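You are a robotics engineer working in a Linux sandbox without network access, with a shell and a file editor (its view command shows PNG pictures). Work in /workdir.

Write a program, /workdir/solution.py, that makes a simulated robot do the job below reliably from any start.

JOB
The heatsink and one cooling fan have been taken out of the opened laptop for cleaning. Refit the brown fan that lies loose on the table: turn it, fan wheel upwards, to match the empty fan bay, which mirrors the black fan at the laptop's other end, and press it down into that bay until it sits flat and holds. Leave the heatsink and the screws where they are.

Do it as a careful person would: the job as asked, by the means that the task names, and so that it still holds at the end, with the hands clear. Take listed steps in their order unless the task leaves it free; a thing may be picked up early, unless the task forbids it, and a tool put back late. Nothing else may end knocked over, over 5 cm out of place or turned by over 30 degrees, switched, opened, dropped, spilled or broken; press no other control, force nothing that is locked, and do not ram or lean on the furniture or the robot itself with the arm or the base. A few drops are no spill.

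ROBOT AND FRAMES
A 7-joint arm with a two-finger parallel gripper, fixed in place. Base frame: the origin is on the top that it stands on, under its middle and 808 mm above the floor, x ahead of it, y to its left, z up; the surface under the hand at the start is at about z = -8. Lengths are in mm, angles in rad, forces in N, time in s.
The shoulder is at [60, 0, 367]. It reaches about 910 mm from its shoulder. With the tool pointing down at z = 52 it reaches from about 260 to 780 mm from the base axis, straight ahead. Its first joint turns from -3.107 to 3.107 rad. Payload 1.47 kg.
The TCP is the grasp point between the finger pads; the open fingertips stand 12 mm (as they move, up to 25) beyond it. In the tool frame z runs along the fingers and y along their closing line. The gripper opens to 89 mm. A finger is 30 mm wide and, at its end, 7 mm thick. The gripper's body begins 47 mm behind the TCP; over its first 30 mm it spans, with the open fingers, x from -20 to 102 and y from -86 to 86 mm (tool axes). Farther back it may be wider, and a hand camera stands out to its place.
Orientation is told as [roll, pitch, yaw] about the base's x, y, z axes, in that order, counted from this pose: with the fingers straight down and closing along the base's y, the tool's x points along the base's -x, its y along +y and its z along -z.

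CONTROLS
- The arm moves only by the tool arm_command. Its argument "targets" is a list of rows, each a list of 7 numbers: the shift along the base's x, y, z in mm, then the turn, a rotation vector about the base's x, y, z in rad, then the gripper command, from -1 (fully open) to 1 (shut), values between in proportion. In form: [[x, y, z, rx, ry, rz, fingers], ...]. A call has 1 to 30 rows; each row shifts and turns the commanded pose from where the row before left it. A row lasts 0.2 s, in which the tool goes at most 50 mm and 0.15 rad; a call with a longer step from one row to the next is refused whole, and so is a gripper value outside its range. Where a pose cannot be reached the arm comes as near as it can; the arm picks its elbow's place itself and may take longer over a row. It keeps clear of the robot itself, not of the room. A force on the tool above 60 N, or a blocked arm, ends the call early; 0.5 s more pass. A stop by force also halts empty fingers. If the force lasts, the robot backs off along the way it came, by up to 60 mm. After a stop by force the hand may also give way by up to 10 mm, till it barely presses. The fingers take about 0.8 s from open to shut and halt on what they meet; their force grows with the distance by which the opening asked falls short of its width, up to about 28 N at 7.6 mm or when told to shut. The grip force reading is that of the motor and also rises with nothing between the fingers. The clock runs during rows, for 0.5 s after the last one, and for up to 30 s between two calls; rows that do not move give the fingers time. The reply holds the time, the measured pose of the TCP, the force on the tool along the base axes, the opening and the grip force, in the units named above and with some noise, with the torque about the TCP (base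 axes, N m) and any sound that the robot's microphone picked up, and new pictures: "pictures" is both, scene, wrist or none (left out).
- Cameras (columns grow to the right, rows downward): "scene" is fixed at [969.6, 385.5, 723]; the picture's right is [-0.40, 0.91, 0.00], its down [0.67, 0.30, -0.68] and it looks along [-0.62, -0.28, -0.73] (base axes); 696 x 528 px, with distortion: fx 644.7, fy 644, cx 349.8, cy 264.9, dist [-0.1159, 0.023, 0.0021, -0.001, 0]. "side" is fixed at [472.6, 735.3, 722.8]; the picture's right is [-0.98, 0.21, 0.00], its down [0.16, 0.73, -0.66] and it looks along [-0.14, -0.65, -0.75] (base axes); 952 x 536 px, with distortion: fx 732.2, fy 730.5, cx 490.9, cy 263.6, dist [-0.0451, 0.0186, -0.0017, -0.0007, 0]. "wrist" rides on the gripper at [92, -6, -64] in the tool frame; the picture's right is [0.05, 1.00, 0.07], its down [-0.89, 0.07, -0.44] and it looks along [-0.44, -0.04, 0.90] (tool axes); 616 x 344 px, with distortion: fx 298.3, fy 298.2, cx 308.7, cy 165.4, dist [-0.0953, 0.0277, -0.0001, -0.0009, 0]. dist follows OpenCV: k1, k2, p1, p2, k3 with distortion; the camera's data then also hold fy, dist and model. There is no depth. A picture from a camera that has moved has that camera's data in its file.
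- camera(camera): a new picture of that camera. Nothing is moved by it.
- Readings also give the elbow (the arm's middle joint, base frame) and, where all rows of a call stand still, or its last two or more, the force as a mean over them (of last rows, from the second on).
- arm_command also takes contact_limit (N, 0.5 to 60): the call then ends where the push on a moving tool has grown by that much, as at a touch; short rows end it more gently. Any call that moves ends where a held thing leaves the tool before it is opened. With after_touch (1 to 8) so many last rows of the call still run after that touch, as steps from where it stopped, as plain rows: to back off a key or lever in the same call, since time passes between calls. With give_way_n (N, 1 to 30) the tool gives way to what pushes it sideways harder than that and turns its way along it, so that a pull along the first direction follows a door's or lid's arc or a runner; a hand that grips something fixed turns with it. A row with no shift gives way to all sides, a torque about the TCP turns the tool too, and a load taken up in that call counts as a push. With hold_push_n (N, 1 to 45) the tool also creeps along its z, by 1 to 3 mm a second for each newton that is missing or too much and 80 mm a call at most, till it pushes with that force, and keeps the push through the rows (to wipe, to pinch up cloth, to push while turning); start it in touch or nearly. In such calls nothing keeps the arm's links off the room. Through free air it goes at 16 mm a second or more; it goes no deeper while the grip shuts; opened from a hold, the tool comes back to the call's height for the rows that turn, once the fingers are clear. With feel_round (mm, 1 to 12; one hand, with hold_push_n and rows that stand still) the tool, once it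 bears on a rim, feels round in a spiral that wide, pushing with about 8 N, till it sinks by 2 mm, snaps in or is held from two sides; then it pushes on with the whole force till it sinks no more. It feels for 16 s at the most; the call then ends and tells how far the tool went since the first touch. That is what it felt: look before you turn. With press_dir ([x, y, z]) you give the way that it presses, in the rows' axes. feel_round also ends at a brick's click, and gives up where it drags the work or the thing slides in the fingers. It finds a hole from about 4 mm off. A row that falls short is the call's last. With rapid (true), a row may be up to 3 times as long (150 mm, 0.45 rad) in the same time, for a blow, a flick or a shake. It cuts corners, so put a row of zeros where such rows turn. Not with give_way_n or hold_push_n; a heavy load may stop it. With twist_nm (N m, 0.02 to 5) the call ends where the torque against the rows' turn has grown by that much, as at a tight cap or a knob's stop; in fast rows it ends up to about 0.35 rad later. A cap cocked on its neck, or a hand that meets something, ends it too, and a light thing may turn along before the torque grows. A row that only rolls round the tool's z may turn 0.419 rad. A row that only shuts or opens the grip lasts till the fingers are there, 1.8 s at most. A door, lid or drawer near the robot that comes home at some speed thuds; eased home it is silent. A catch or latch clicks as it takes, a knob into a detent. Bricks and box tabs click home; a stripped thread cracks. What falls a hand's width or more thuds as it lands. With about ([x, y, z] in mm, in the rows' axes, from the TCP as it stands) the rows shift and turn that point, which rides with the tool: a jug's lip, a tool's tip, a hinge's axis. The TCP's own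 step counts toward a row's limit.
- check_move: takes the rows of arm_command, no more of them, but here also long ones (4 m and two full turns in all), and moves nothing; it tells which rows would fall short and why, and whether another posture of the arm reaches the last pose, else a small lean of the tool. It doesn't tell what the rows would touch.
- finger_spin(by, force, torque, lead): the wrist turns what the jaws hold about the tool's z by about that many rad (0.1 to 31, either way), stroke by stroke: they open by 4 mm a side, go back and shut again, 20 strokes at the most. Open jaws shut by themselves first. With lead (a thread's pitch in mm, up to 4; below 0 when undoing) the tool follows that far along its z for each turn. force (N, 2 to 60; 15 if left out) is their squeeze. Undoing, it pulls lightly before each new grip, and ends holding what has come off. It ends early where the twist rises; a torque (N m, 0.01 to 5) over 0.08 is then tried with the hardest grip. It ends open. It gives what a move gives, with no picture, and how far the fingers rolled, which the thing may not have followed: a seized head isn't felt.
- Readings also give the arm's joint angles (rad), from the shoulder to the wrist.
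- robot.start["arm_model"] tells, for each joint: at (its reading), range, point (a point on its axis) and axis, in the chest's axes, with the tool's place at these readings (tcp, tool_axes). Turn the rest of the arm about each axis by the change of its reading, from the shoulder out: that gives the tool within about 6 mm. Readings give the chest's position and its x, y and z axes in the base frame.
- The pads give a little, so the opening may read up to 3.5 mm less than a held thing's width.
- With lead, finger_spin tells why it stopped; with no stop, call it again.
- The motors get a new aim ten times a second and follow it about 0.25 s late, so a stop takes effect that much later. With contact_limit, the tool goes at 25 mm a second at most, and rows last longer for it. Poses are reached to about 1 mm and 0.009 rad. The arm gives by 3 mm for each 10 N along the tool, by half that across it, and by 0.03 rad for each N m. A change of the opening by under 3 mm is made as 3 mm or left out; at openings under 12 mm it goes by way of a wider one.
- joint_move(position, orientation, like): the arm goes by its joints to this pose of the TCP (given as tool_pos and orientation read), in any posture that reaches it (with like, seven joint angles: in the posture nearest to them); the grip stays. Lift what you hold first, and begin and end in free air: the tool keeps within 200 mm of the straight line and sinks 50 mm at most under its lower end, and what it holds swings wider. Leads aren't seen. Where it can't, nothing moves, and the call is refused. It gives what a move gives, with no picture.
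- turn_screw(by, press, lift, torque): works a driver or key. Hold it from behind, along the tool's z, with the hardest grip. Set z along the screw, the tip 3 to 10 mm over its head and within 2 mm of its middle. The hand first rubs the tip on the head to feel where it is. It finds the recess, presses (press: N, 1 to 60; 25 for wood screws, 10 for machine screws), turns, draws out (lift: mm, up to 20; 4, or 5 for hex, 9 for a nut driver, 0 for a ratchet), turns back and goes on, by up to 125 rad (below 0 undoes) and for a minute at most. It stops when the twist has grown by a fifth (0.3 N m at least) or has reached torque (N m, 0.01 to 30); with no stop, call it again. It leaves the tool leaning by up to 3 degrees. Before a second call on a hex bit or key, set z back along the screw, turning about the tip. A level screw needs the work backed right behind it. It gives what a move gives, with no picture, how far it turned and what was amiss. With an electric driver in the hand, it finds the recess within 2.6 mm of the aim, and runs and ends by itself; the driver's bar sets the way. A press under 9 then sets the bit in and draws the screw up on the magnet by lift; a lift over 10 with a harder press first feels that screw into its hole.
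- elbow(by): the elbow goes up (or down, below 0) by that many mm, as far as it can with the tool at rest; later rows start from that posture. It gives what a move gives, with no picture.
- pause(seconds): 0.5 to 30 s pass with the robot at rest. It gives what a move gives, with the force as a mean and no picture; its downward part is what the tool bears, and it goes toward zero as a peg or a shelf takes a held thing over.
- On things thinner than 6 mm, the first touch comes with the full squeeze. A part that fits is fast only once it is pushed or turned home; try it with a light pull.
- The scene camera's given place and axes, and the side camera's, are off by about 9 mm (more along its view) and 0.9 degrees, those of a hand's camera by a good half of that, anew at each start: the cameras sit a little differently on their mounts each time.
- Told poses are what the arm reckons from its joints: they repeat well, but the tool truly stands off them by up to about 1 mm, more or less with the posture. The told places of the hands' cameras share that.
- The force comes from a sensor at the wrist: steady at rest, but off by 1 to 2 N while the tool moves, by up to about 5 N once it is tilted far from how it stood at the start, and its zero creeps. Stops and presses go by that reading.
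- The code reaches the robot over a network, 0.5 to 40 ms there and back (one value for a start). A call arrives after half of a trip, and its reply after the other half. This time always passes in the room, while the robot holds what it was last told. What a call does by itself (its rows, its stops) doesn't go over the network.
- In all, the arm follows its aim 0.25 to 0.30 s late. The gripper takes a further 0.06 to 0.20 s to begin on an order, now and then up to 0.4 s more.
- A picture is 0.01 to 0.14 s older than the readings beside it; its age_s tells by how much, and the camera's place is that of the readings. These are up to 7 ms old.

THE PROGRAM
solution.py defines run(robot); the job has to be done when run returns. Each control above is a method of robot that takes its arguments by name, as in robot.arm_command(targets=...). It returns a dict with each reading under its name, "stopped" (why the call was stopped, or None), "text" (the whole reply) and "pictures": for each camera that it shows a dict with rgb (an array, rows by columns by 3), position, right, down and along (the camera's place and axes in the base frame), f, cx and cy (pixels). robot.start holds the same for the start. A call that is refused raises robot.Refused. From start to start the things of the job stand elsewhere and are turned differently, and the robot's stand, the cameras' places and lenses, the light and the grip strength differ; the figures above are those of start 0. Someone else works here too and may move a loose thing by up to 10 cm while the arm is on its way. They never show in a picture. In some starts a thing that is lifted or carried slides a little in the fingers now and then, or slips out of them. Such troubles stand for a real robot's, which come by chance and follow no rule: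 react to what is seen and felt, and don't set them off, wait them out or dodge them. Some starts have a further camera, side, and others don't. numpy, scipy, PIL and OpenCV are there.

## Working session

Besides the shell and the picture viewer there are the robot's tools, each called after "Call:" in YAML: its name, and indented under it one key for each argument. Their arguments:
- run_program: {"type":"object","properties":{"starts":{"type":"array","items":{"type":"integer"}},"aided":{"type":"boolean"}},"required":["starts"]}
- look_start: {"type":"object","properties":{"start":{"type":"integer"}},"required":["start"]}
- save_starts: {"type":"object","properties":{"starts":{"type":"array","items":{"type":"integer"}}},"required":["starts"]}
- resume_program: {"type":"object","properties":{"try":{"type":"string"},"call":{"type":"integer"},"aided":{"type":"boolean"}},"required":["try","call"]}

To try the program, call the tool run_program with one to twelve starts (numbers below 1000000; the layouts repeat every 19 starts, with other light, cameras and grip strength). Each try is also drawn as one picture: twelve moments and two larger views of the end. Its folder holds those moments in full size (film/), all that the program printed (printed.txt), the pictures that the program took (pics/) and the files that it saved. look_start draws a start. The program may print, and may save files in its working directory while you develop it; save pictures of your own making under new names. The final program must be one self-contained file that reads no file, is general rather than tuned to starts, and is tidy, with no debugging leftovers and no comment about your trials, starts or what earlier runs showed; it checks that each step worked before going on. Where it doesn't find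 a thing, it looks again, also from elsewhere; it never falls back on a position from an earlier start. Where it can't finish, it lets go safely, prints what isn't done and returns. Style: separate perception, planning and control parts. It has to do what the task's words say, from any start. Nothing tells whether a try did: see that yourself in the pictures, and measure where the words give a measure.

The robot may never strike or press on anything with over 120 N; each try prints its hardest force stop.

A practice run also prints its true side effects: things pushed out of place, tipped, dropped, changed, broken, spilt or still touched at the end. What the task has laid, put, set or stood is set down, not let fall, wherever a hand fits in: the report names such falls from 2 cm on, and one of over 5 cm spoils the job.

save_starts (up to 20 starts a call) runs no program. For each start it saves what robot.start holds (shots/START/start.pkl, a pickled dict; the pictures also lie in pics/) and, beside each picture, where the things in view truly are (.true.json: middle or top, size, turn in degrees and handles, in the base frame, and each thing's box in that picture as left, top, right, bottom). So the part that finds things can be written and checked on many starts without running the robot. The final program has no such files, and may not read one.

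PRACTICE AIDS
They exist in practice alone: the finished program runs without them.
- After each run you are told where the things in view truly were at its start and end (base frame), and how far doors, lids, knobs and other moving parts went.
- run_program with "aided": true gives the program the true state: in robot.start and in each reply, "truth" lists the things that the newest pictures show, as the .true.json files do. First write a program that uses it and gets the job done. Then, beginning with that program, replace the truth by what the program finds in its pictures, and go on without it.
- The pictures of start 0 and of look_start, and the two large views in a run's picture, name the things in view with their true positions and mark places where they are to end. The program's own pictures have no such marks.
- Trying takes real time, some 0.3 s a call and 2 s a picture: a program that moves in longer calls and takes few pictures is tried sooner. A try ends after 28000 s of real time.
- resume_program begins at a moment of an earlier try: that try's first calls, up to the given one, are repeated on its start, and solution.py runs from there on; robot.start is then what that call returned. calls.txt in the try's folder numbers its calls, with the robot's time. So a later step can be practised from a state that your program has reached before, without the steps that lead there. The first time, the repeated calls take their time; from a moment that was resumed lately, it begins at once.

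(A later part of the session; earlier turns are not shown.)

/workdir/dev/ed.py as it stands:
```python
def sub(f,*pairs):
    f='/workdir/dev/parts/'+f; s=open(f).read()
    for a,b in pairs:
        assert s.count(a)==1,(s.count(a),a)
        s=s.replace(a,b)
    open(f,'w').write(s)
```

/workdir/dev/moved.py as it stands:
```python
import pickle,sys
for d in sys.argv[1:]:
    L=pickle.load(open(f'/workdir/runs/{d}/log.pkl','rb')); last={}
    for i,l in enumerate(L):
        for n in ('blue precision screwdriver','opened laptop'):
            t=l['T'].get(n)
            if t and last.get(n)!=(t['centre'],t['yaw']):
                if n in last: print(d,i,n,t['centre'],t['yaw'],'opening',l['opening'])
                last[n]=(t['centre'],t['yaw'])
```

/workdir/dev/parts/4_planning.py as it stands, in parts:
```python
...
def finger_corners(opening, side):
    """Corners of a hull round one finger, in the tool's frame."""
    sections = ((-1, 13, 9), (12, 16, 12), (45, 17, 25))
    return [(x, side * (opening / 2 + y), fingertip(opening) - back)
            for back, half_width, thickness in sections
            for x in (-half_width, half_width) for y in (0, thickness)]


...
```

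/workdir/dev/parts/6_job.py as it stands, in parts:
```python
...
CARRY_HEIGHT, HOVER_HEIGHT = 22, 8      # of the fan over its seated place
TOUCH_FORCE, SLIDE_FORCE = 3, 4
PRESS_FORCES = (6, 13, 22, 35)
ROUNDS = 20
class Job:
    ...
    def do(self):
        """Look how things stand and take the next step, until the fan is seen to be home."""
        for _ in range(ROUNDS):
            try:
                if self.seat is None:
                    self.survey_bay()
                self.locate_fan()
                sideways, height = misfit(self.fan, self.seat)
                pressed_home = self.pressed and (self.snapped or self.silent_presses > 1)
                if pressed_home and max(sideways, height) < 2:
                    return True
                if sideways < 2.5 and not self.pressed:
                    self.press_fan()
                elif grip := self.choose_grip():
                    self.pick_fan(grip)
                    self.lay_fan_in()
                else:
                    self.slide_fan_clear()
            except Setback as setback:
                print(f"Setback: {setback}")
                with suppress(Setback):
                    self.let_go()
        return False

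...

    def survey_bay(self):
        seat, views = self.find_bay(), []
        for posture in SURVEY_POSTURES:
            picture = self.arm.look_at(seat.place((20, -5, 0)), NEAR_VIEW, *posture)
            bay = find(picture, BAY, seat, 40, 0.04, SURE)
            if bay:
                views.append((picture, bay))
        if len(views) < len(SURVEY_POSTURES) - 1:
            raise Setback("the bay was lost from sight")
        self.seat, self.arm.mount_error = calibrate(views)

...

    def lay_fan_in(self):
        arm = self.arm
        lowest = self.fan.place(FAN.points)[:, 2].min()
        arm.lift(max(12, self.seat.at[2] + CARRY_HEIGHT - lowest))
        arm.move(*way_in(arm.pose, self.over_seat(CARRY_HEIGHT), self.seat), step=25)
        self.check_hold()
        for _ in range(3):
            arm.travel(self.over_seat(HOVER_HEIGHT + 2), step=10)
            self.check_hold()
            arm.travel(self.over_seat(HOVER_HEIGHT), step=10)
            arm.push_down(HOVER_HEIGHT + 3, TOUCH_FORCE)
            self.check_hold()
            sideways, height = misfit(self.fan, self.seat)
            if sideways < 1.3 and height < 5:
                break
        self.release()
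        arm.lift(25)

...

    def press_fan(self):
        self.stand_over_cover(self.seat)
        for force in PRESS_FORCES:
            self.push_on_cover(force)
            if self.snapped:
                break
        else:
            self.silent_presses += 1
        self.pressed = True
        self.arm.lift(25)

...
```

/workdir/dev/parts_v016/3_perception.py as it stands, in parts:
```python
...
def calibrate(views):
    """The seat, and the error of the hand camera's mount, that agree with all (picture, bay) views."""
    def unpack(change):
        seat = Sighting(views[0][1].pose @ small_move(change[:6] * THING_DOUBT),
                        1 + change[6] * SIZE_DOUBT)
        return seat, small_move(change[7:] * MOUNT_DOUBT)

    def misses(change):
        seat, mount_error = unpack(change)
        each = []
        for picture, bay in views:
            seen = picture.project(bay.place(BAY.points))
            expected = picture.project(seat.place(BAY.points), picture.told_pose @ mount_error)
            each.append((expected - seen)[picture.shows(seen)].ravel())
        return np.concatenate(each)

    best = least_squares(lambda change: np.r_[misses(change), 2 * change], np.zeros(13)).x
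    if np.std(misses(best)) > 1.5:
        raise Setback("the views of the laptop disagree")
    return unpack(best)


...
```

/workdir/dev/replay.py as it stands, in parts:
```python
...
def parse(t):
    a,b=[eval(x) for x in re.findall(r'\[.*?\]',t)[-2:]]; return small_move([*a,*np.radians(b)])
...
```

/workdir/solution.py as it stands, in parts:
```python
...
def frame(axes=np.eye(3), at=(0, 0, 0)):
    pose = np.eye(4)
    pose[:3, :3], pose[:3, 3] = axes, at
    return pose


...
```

Call:
run_program:
  starts: [13,8,9]
  aided: true

```text
start 13: the program ran to its end; ended at 230 s after 130 calls; force stops 0; side effects: none; picture: runs/022_start13/film.png
truly, at the start (base frame, mm): opened laptop middle [394.0, 337.0, 8.0], turned 6.0 degrees; brown cooling fan middle [372.0, 73.0, -1.0], turned 4.0 degrees; left fan wheel middle [369.0, 85.0, -1.0], turned to 0.0 degrees (shut 0.0, open 360.0); blue precision screwdriver middle [398.0, 190.0, 7.0], turned 95.0 degrees; plastic pry card middle [640.0, 169.0, -3.0], turned 33.0 degrees; teal ssd middle [409.0, 229.0, 8.0], turned 6.0 degrees
truly, at the end (base frame, mm): opened laptop middle [394.0, 337.0, 8.0], turned 6.0 degrees; laptop power button middle [225.0, 222.0, 8.0], slid to -0.0 (shut 0.0, open 1.0); brown cooling fan middle [280.0, 298.0, 7.0], turned 7.0 degrees; left fan wheel middle [276.0, 309.0, 7.0], turned to 2.0 degrees (shut 0.0, open 360.0); white antenna lead middle [202.0, 289.0, 1.0], turned to 0.0 degrees (shut 0.0, open 150.0); audio board connector latch middle [311.0, 344.0, 8.0], turned to -0.0 degrees (shut 0.0, open 90.0); audio board ribbon cable middle [309.0, 354.0, 6.0], turned to -0.0 degrees (shut 0.0, open 50.0); memory shield middle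 [371.0, 261.0, 9.0], turned 6.0 degrees; teal ssd middle [409.0, 229.0, 8.0], turned 6.0 degrees; touchpad ribbon cable middle [366.0, 374.0, 5.0], turned to -0.0 degrees (shut 0.0, open 50.0); red screwdriver middle [161.0, 351.0, 3.0], turned -168.0 degrees; laptop lid middle [394.0, 338.0, -1.0], turned to -0.0 degrees (shut 0.0, open 135.0); keyboard connector latch middle [406.0, 355.0, 8.0], turned to -0.0 degrees (shut 0.0, open 90.0); blue precision screwdriver middle [398.0, 192.0, 7.0], turned 100.0 degrees; keyboard ribbon cable middle [403.0, 378.0, 5.0], turned to -0.0 degrees (shut 0.0, open 50.0); ssd screw middle [449.0, 233.0, 9.0], turned 6.0 degrees
truly, parts that move: left fan wheel turns from 0 (shut) to 360 (open) degrees: 0 at the start, -4.4 to 2 on the way, 2 at the end; audio board ribbon cable turns from 0 (shut) to 50 (open) degrees: -0 at the start, -0 to -0 on the way, -0 at the end; touchpad ribbon cable turns from 0 (shut) to 50 (open) degrees: -0 at the start, -0 to -0 on the way, -0 at the end; white antenna lead turns from 0 (shut) to 150 (open) degrees: 0 at the start, 0 to 0 on the way, 0 at the end; laptop power button slides from 0 (shut) to 1 (open) mm: -0 at the start, -0 to -0 on the way, -0 at the end; laptop lid turns from 0 (shut) to 135 (open) degrees: -0 at the start, -0 to -0 on the way, -0 at the end; keyboard connector latch turns from 0 (shut) to 90 (open) degrees: -0 at the start, -0 to -0 on the way, -0 at the end; keyboard ribbon cable turns from 0 (shut) to 50 (open) degrees: -0 at the start, -0 to -0 on the way, -0 at the end
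The brown fan has snapped into its bay and sits flat.

start 8: the program ran to its end; ended at 273 s after 159 calls; force stops 0; side effects: none; picture: runs/022_start8/film.png
truly, at the start (base frame, mm): opened laptop middle [334.0, 640.0, 4.0], turned -93.0 degrees; plastic pry card middle [184.0, 431.0, -7.0], turned -67.0 degrees; blue precision screwdriver middle [190.0, 662.0, 3.0], turned -5.0 degrees; red antenna lead middle [310.0, 501.0, 8.0], turned to -0.0 degrees (shut 0.0, open 150.0); black cooling fan middle [305.0, 534.0, 4.0], turned -93.0 degrees; teal ssd middle [225.0, 642.0, 5.0], turned -93.0 degrees; right fan wheel middle [313.0, 527.0, 4.0], turned to -0.0 degrees (shut 0.0, open 360.0); usb board connector latch middle [347.0, 560.0, 4.0], turned to -0.0 degrees (shut 0.0, open 90.0); memory shield middle [262.0, 675.0, 5.0], turned -93.0 degrees; usb board ribbon cable middle [363.0, 559.0, 2.0], turned to -0.0 degrees (shut 0.0, open 50.0); screw dish middle [177.0, 274.0, 1.0], turned -91.0 degrees; left fan wheel middle [92.0, 708.0, -5.0], turned to 0.0 degrees (shut 0.0, open 360.0); sensor ribbon cable middle [361.0, 589.0, 2.0], turned to -0.0 degrees (shut 0.0, open 50.0); brown cooling fan middle [80.0, 707.0, -5.0], turned -95.0 degrees; backlight ribbon cable middle [361.0, 600.0, 2.0], turned to -0.0 degrees (shut 0.0, open 50.0); keyboard connector latch middle [350.0, 626.0, 4.0], turned to -0.0 degrees (shut 0.0, open 90.0)
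truly, at the end (base frame, mm): opened laptop middle [334.0, 640.0, 4.0], turned -93.0 degrees; memory shield middle [262.0, 675.0, 5.0], turned -93.0 degrees; brown cooling fan middle [314.0, 759.0, 4.0], turned -93.0 degrees; audio board connector latch middle [354.0, 721.0, 4.0], turned to -0.0 degrees (shut 0.0, open 90.0); left fan wheel middle [326.0, 761.0, 4.0], turned to 3.8 degrees (shut 0.0, open 360.0); audio board ribbon cable middle [365.0, 722.0, 2.0], turned to -0.0 degrees (shut 0.0, open 50.0); touchpad connector latch middle [352.0, 663.0, 4.0], turned to -0.0 degrees (shut 0.0, open 90.0); laptop lid middle [336.0, 640.0, -5.0], turned to -0.0 degrees (shut 0.0, open 135.0); touchpad ribbon cable middle [375.0, 662.0, 2.0], turned to -0.0 degrees (shut 0.0, open 50.0); keyboard connector latch middle [350.0, 626.0, 4.0], turned to -0.0 degrees (shut 0.0, open 90.0); teal ssd middle [225.0, 642.0, 5.0], turned -93.0 degrees; keyboard ribbon cable middle [374.0, 624.0, 2.0], turned to -0.0 degrees (shut 0.0, open 50.0); backlight connector latch middle [350.0, 600.0, 4.0], turned to -0.0 degrees (shut 0.0, open 90.0); laptop power button middle [248.0, 825.0, 5.0], slid to -0.0 (shut 0.0, open 1.0); backlight ribbon cable middle [361.0, 600.0, 2.0], turned to -0.0 degrees (shut 0.0, open 50.0); white antenna lead middle [317.0, 838.0, -3.0], turned to 0.0 degrees (shut 0.0, open 150.0)
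truly, parts that move: red antenna lead turns from 0 (shut) to 150 (open) degrees: -0 at the start, -0 to -0 on the way, -0 at the end; right fan wheel turns from 0 (shut) to 360 (open) degrees: -0 at the start, -0 to -0 on the way, -0 at the end; usb board connector latch turns from 0 (shut) to 90 (open) degrees: -0 at the start, -0 to -0 on the way, -0 at the end; usb board ribbon cable turns from 0 (shut) to 50 (open) degrees: -0 at the start, -0 to -0 on the way, 0 at the end; left fan wheel turns from 0 (shut) to 360 (open) degrees: 0 at the start, -0.2 to 10.5 on the way, 3.8 at the end; sensor ribbon cable turns from 0 (shut) to 50 (open) degrees: -0 at the start, -0 to -0 on the way, -0 at the end; backlight ribbon cable turns from 0 (shut) to 50 (open) degrees: -0 at the start, -0 to -0 on the way, -0 at the end; keyboard connector latch turns from 0 (shut) to 90 (open) degrees: -0 at the start, -0 to -0 on the way, -0 at the end
The brown fan has snapped into its bay and sits flat.

start 9: the program ran to its end; ended at 282 s after 165 calls; force stops 0; side effects: none; picture: runs/022_start9/film.png
truly, at the start (base frame, mm): opened laptop middle [271.0, 585.0, 6.0], turned -91.0 degrees; red antenna lead middle [252.0, 445.0, 10.0], turned to -0.0 degrees (shut 0.0, open 150.0); black cooling fan middle [246.0, 478.0, 6.0], turned -91.0 degrees; right fan wheel middle [254.0, 471.0, 6.0], turned to -0.0 degrees (shut 0.0, open 360.0); plastic pry card middle [207.0, 325.0, -5.0], turned 116.0 degrees; usb board connector latch middle [286.0, 505.0, 6.0], turned to -0.0 degrees (shut 0.0, open 90.0); usb board ribbon cable middle [303.0, 504.0, 4.0], turned to -0.0 degrees (shut 0.0, open 50.0); steel tweezers middle [351.0, 324.0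, -1.0], turned -76.0 degrees; tweezers leg middle [341.0, 315.0, -1.0], turned to -0.0 degrees (shut 0.0, open 3.0); ssd screw middle [161.0, 543.0, 7.0], turned -91.0 degrees; sensor ribbon cable middle [299.0, 535.0, 4.0], turned to -0.0 degrees (shut 0.0, open 50.0); heatsink screw middle [140.0, 250.0, 0.0], turned -66.0 degrees; backlight ribbon cable middle [299.0, 545.0, 4.0], turned to -0.0 degrees (shut 0.0, open 50.0); screw dish middle [163.0, 233.0, 3.0], turned -66.0 degrees; heatsink screw middle [138.0, 233.0, 0.0], turned -66.0 degrees; keyboard connector latch middle [288.0, 571.0, 6.0], turned to -0.0 degrees (shut 0.0, open 90.0)
truly, at the end (base frame, mm): opened laptop middle [271.0, 585.0, 6.0], turned -91.0 degrees; memory shield middle [198.0, 617.0, 7.0], turned -91.0 degrees; audio board connector latch middle [288.0, 667.0, 6.0], turned to -0.0 degrees (shut 0.0, open 90.0); brown cooling fan middle [246.0, 703.0, 6.0], turned -91.0 degrees; left fan wheel middle [258.0, 706.0, 6.0], turned to 3.3 degrees (shut 0.0, open 360.0); touchpad connector latch middle [288.0, 609.0, 6.0], turned to -0.0 degrees (shut 0.0, open 90.0); audio board ribbon cable middle [299.0, 668.0, 4.0], turned to -0.0 degrees (shut 0.0, open 50.0); touchpad ribbon cable middle [311.0, 608.0, 4.0], turned to 0.0 degrees (shut 0.0, open 50.0); laptop lid middle [272.0, 585.0, -3.0], turned to -0.0 degrees (shut 0.0, open 135.0); keyboard connector latch middle [288.0, 571.0, 6.0], turned to -0.0 degrees (shut 0.0, open 90.0); teal ssd middle [162.0, 583.0, 7.0], turned -91.0 degrees; keyboard ribbon cable middle [311.0, 571.0, 4.0], turned to 0.0 degrees (shut 0.0, open 50.0); backlight connector latch middle [288.0, 546.0, 6.0], turned to -0.0 degrees (shut 0.0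, open 90.0); backlight ribbon cable middle [299.0, 546.0, 4.0], turned to 0.0 degrees (shut 0.0, open 50.0); sensor connector latch middle [287.0, 535.0, 6.0], turned to -0.0 degrees (shut 0.0, open 90.0); ssd screw middle [161.0, 544.0, 7.0], turned -91.0 degrees
truly, parts that move: red antenna lead turns from 0 (shut) to 150 (open) degrees: -0 at the start, -0 to -0 on the way, -0 at the end; right fan wheel turns from 0 (shut) to 360 (open) degrees: -0 at the start, -0 to -0 on the way, 0 at the end; usb board connector latch turns from 0 (shut) to 90 (open) degrees: -0 at the start, -0 to -0 on the way, -0 at the end; usb board ribbon cable turns from 0 (shut) to 50 (open) degrees: -0 at the start, -0 to -0 on the way, -0 at the end; tweezers leg turns from 0 (shut) to 3 (open) degrees: -0 at the start, -0 to -0 on the way, -0 at the end; sensor ribbon cable turns from 0 (shut) to 50 (open) degrees: -0 at the start, -0 to -0 on the way, 0 at the end; backlight ribbon cable turns from 0 (shut) to 50 (open) degrees: -0 at the start, -0 to -0 on the way, 0 at the end; keyboard connector latch turns from 0 (shut) to 90 (open) degrees: -0 at the start, -0 to -0 on the way, -0 at the end
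Setback: a move ended early: stopped in row 20: the held thing left the tool; the commanded pose is now the measured one
The brown fan has snapped into its bay and sits flat.
```

```bash
cd /workdir; for s in 13 8 9; do echo == $s; grep "PUT\|TRUE\|slide_fan\|pick_fan" runs/022_start$s/out.txt | sed 's/\] \[.*//; s/   TRUE//' | tr '\n' ' ' | sed 's/PUT /\nPUT /g' | cut -c1-420; echo; done; cd dev; python moved.py 022_start13 022_start8 022_start9
```

```text
== 13
 ([372.0, 73.0, -1.0], 4.0, 0) [66.74, -233.61, -8.79 pick_fan 38.3 
PUT rel (-100, 0) 0 
PUT done  ([274.0, 65.0, -1.0], 4.0, 0) False  ([274.0, 65.0, -1.0], 4.0, 0) [-31.16, -230.37, -8.81 pick_fan 72.8 
PUT rel (-95, -30) 0 
PUT done  ([281.0, 37.0, -1.0], 4.0, 0) [-28.02, -259.58, -8.91 pick_fan 98.5 
PUT abs (110, -181) 0 
PUT done  ([410.0, 131.0, -1.0], 4.0, 0) False  ([410.0, 131.0, -1.0], 4.0, 0) [110.46, -180.32, -8.75 pick_fan 134.7 
PUT abs (140, -180) 1.5  ([440.0, 136.0, -1.0], 4.0, 0) [140.82, -179.04, -8.54  ([441.0, 134.0, -1.0], 30.0, 0) [141.19, -180.58, -8.66 
PUT done  ([441.0, 136.0, -1.0], 59.0, 0) [141.33, -179.08, -8.25 pick_fan 185.9  ([280.0, 298.0, 7.0], 7.0, 0) [-0.17, 0.11, -0.52  ([280.0, 298.0, 7.0], 7.0, 0) [-0.01, 0.05, -0.35 

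== 8
 ([80.0, 707.0, -5.0], -95.0, 0) [62.26, -231.49, -8.25 pick_fan 38.1 
PUT abs (110, -183) 0 
PUT done  ([127.0, 657.0, -5.0], -95.0, 0) False  ([127.0, 657.0, -5.0], -95.0, 0) [110.57, -182.42, -8.29 pick_fan 64.4 
PUT abs (70, -172) 0 
PUT done  ([138.0, 698.0, -5.0], -95.0, 0) [68.8, -172.55, -8.28 pick_fan 85.5 
PUT abs (60, -215) 1.8  ([97.0, 709.0, -5.0], -95.0, 0) [59.04, -214.57, -8.22  ([97.0, 707.0, -5.0], -94.0, 0) [60.9, -213.71, -8.16  ([98.0, 705.0, -5.0], -91.0, 0) [63.43, -213.05, -8.19 
PUT done  ([103.0, 704.0, -5.0], -84.0, 0) [64.3, -208.72, -8.34 pick_fan 141.2 
PUT abs (60, -215) -3.0  ([96.0, 709.0, -5.0], -95.0, 0) [59.49, -214.98, -8.19  ([94.0, 707.0, -5.0], -117.0, 0) [61.39, -217.73, -8.21  ([89.0, 710.0, -5.0], -137.0, 0) [59.27, -222.48, -8.26  ([88.0, 711.0, -5.0], -154.0, 0) [58.12, -223.57, -8.12  ([88.0, 714.0, -5.0], -175.0, 0) [55.38, -223.62, -8.24 
PUT done  ([84.0, 711.0, -5.0], 177.0, 0) [58.81, -227.87, -8.39 slide_fan_clear 219.0  ([102.0, 708.0, -5.0], -156.0, 0) [60.9, -209.1, -8.22 pick_fan 232.6  ([313.0, 759.0, 3.0], -93.0, 0) [0.01, -0.13, -0.47  ([314.0, 759.0, 4.0], -93.0, 0) [0.03, 0.13, -0.24 

== 9
 ([5.0, 631.0, -3.0], -89.0, 0) [74.92, -240.48, -8.19 pick_fan 36.5 
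PUT abs (110, -183) 0 
PUT done  ([63.0, 595.0, -3.0], -89.0, 0) False  ([63.0, 595.0, -3.0], -89.0, 0) [110.04, -181.72, -8.67 pick_fan 61.7 
PUT abs (70, -172) 0 
PUT done  ([74.0, 635.0, -3.0], -89.0, 0) [70.21, -171.28, -8.27 pick_fan 82.4 
PUT abs (60, -215) 1.8  ([31.0, 646.0, -3.0], -89.0, 0) [59.65, -214.51, -8.43  ([36.0, 647.0, -3.0], -76.0, 0) [58.18, -209.17, -8.5  ([41.0, 648.0, -3.0], -61.0, 0) [56.85, -204.9, -8.59 
PUT done  ([44.0, 651.0, -3.0], -47.0, 0) [53.67, -201.69, -8.9 pick_fan 142.0 
PUT abs (60, -215) -3.0  ([32.0, 648.0, -3.0], -91.0, 0) [57.89, -213.79, -8.46  ([30.0, 650.0, -3.0], -112.0, 0) [56.23, -215.72, -8.62  ([23.0, 652.0, -3.0], -132.0, 0) [54.31, -222.34, -8.35  ([23.0, 649.0, -3.0], -148.0, 0) [57.88, -222.09, -8.83  ([22.0, 649.0, -3.0], -173.0, 0) [58.04, -223.92, -8.98 
PUT done  ([17.0, 648.0, -3.0], 168.0, 0) [59.0, -229.32, -8.91 pick_fan 220.5  ([131.0, 722.0, 8.0], -98.0, 17) [-17.93, -115.43, 1.79 pick_fan 245.2  ([246.0, 703.0, 5.0], -91.0, 0) [-0.23, -0.17, -0.48  ([246.0, 703.0, 6.0], -91.0, 0) [0.05, 0.15, -0.26 

022_start13 38 blue precision screwdriver [398.0, 192.0, 7.0] 100.0 opening 88.8
022_start8 15 blue precision screwdriver [194.0, 660.0, 3.0] -8.0 opening 88.7
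022_start8 19 blue precision screwdriver [195.0, 659.0, 3.0] -9.0 opening 88.7
022_start9 15 blue precision screwdriver [134.0, 596.0, 5.0] -11.0 opening 88.8
022_start9 19 blue precision screwdriver [135.0, 596.0, 5.0] -10.0 opening 88.8
```

```bash
cd /workdir/dev; python - <<'E'
from ed import sub
sub('6_job.py',
('''TOUCH_FORCE, SLIDE_FORCE = 3, 4
''','''LINED_UP, IN_BAY = 1.3, 2.5             # how far the fan's rim may be from its seated place
TOUCH_FORCE, SLIDE_FORCE = 3, 4
'''),
('max(sideways, height) < 2:','max(sideways, height) < IN_BAY:'),
('if sideways < 2.5 and','if sideways < IN_BAY and'),
('if sideways < 1.3 and height < 5:','if sideways < LINED_UP and height < 2 * IN_BAY:'),
('''    def survey_bay(self):
''','''    def survey_bay(self):
        """Measure the seat, and the hand camera's mount, from several sides."""
'''),
('''    def lay_fan_in(self):
''','''    def lay_fan_in(self):
        """Carry the fan low to the bay, line it up by eye, and let it go only once it is down."""
'''),
('''    def press_fan(self):
''','''    def press_fan(self):
        """Press on the cover, harder each time, until the fan snaps in."""
'''))
sub('3_perception.py',
('''    """The seat, and the error of the hand camera's mount, that agree with all (picture, bay) views."""''',
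 '''    """The seat and the hand camera's mount error that agree with all (picture, bay) views."""'''))
sub('4_planning.py',
('''    """Corners of a hull round one finger, in the tool's frame."""''',
 '''    """Corners of a hull round one finger, in the tool's frame; the first eight hold its tip."""'''))
E
./build.sh; python smoke.py; cd ..; awk 'length>100{print FILENAME": "FNR}' solution.py; python -m pyflakes solution.py 2>&1 | head; python - <<'E'
import ast,re
s=open('/workdir/solution.py').read(); t=ast.parse(s)
names=[n.name for n in ast.walk(t) if isinstance(n,(ast.FunctionDef,ast.ClassDef))]+[x.id for n in t.body if isinstance(n,ast.Assign) for tg in n.targets for x in ast.walk(tg) if isinstance(x,ast.Name)]+[a.asname or a.name for n in t.body if isinstance(n,(ast.Import,ast.ImportFrom)) for a in n.names]
print('unused',[n for n in names if len(re.findall(r'\b'+n+r'\b',s))<2]); print(re.findall(r'open\(|truth|pickle|print\(.*',s))
E
md5sum solution.py; python -c "print([(s,s%19) for s in range(7001,7013)])"
```

```text
927 solution.py
The brown fan has snapped into its bay and sits flat.
python3.13: No module named pyflakes
unused ['run']
['print(f"Setback: {setback}")', 'print("Not done: the brown fan is not seated in its bay.")', 'print("The brown fan has snapped into its bay and sits flat.")', 'print("The brown fan was pressed and lies flat in its bay, but no snap was heard.")']
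6fc511932ffed6bcbd2f54cbd1fdc4e6  solution.py
[(7001, 9), (7002, 10), (7003, 11), (7004, 12), (7005, 13), (7006, 14), (7007, 15), (7008, 16), (7009, 17), (7010, 18), (7011, 0), (7012, 1)]
```

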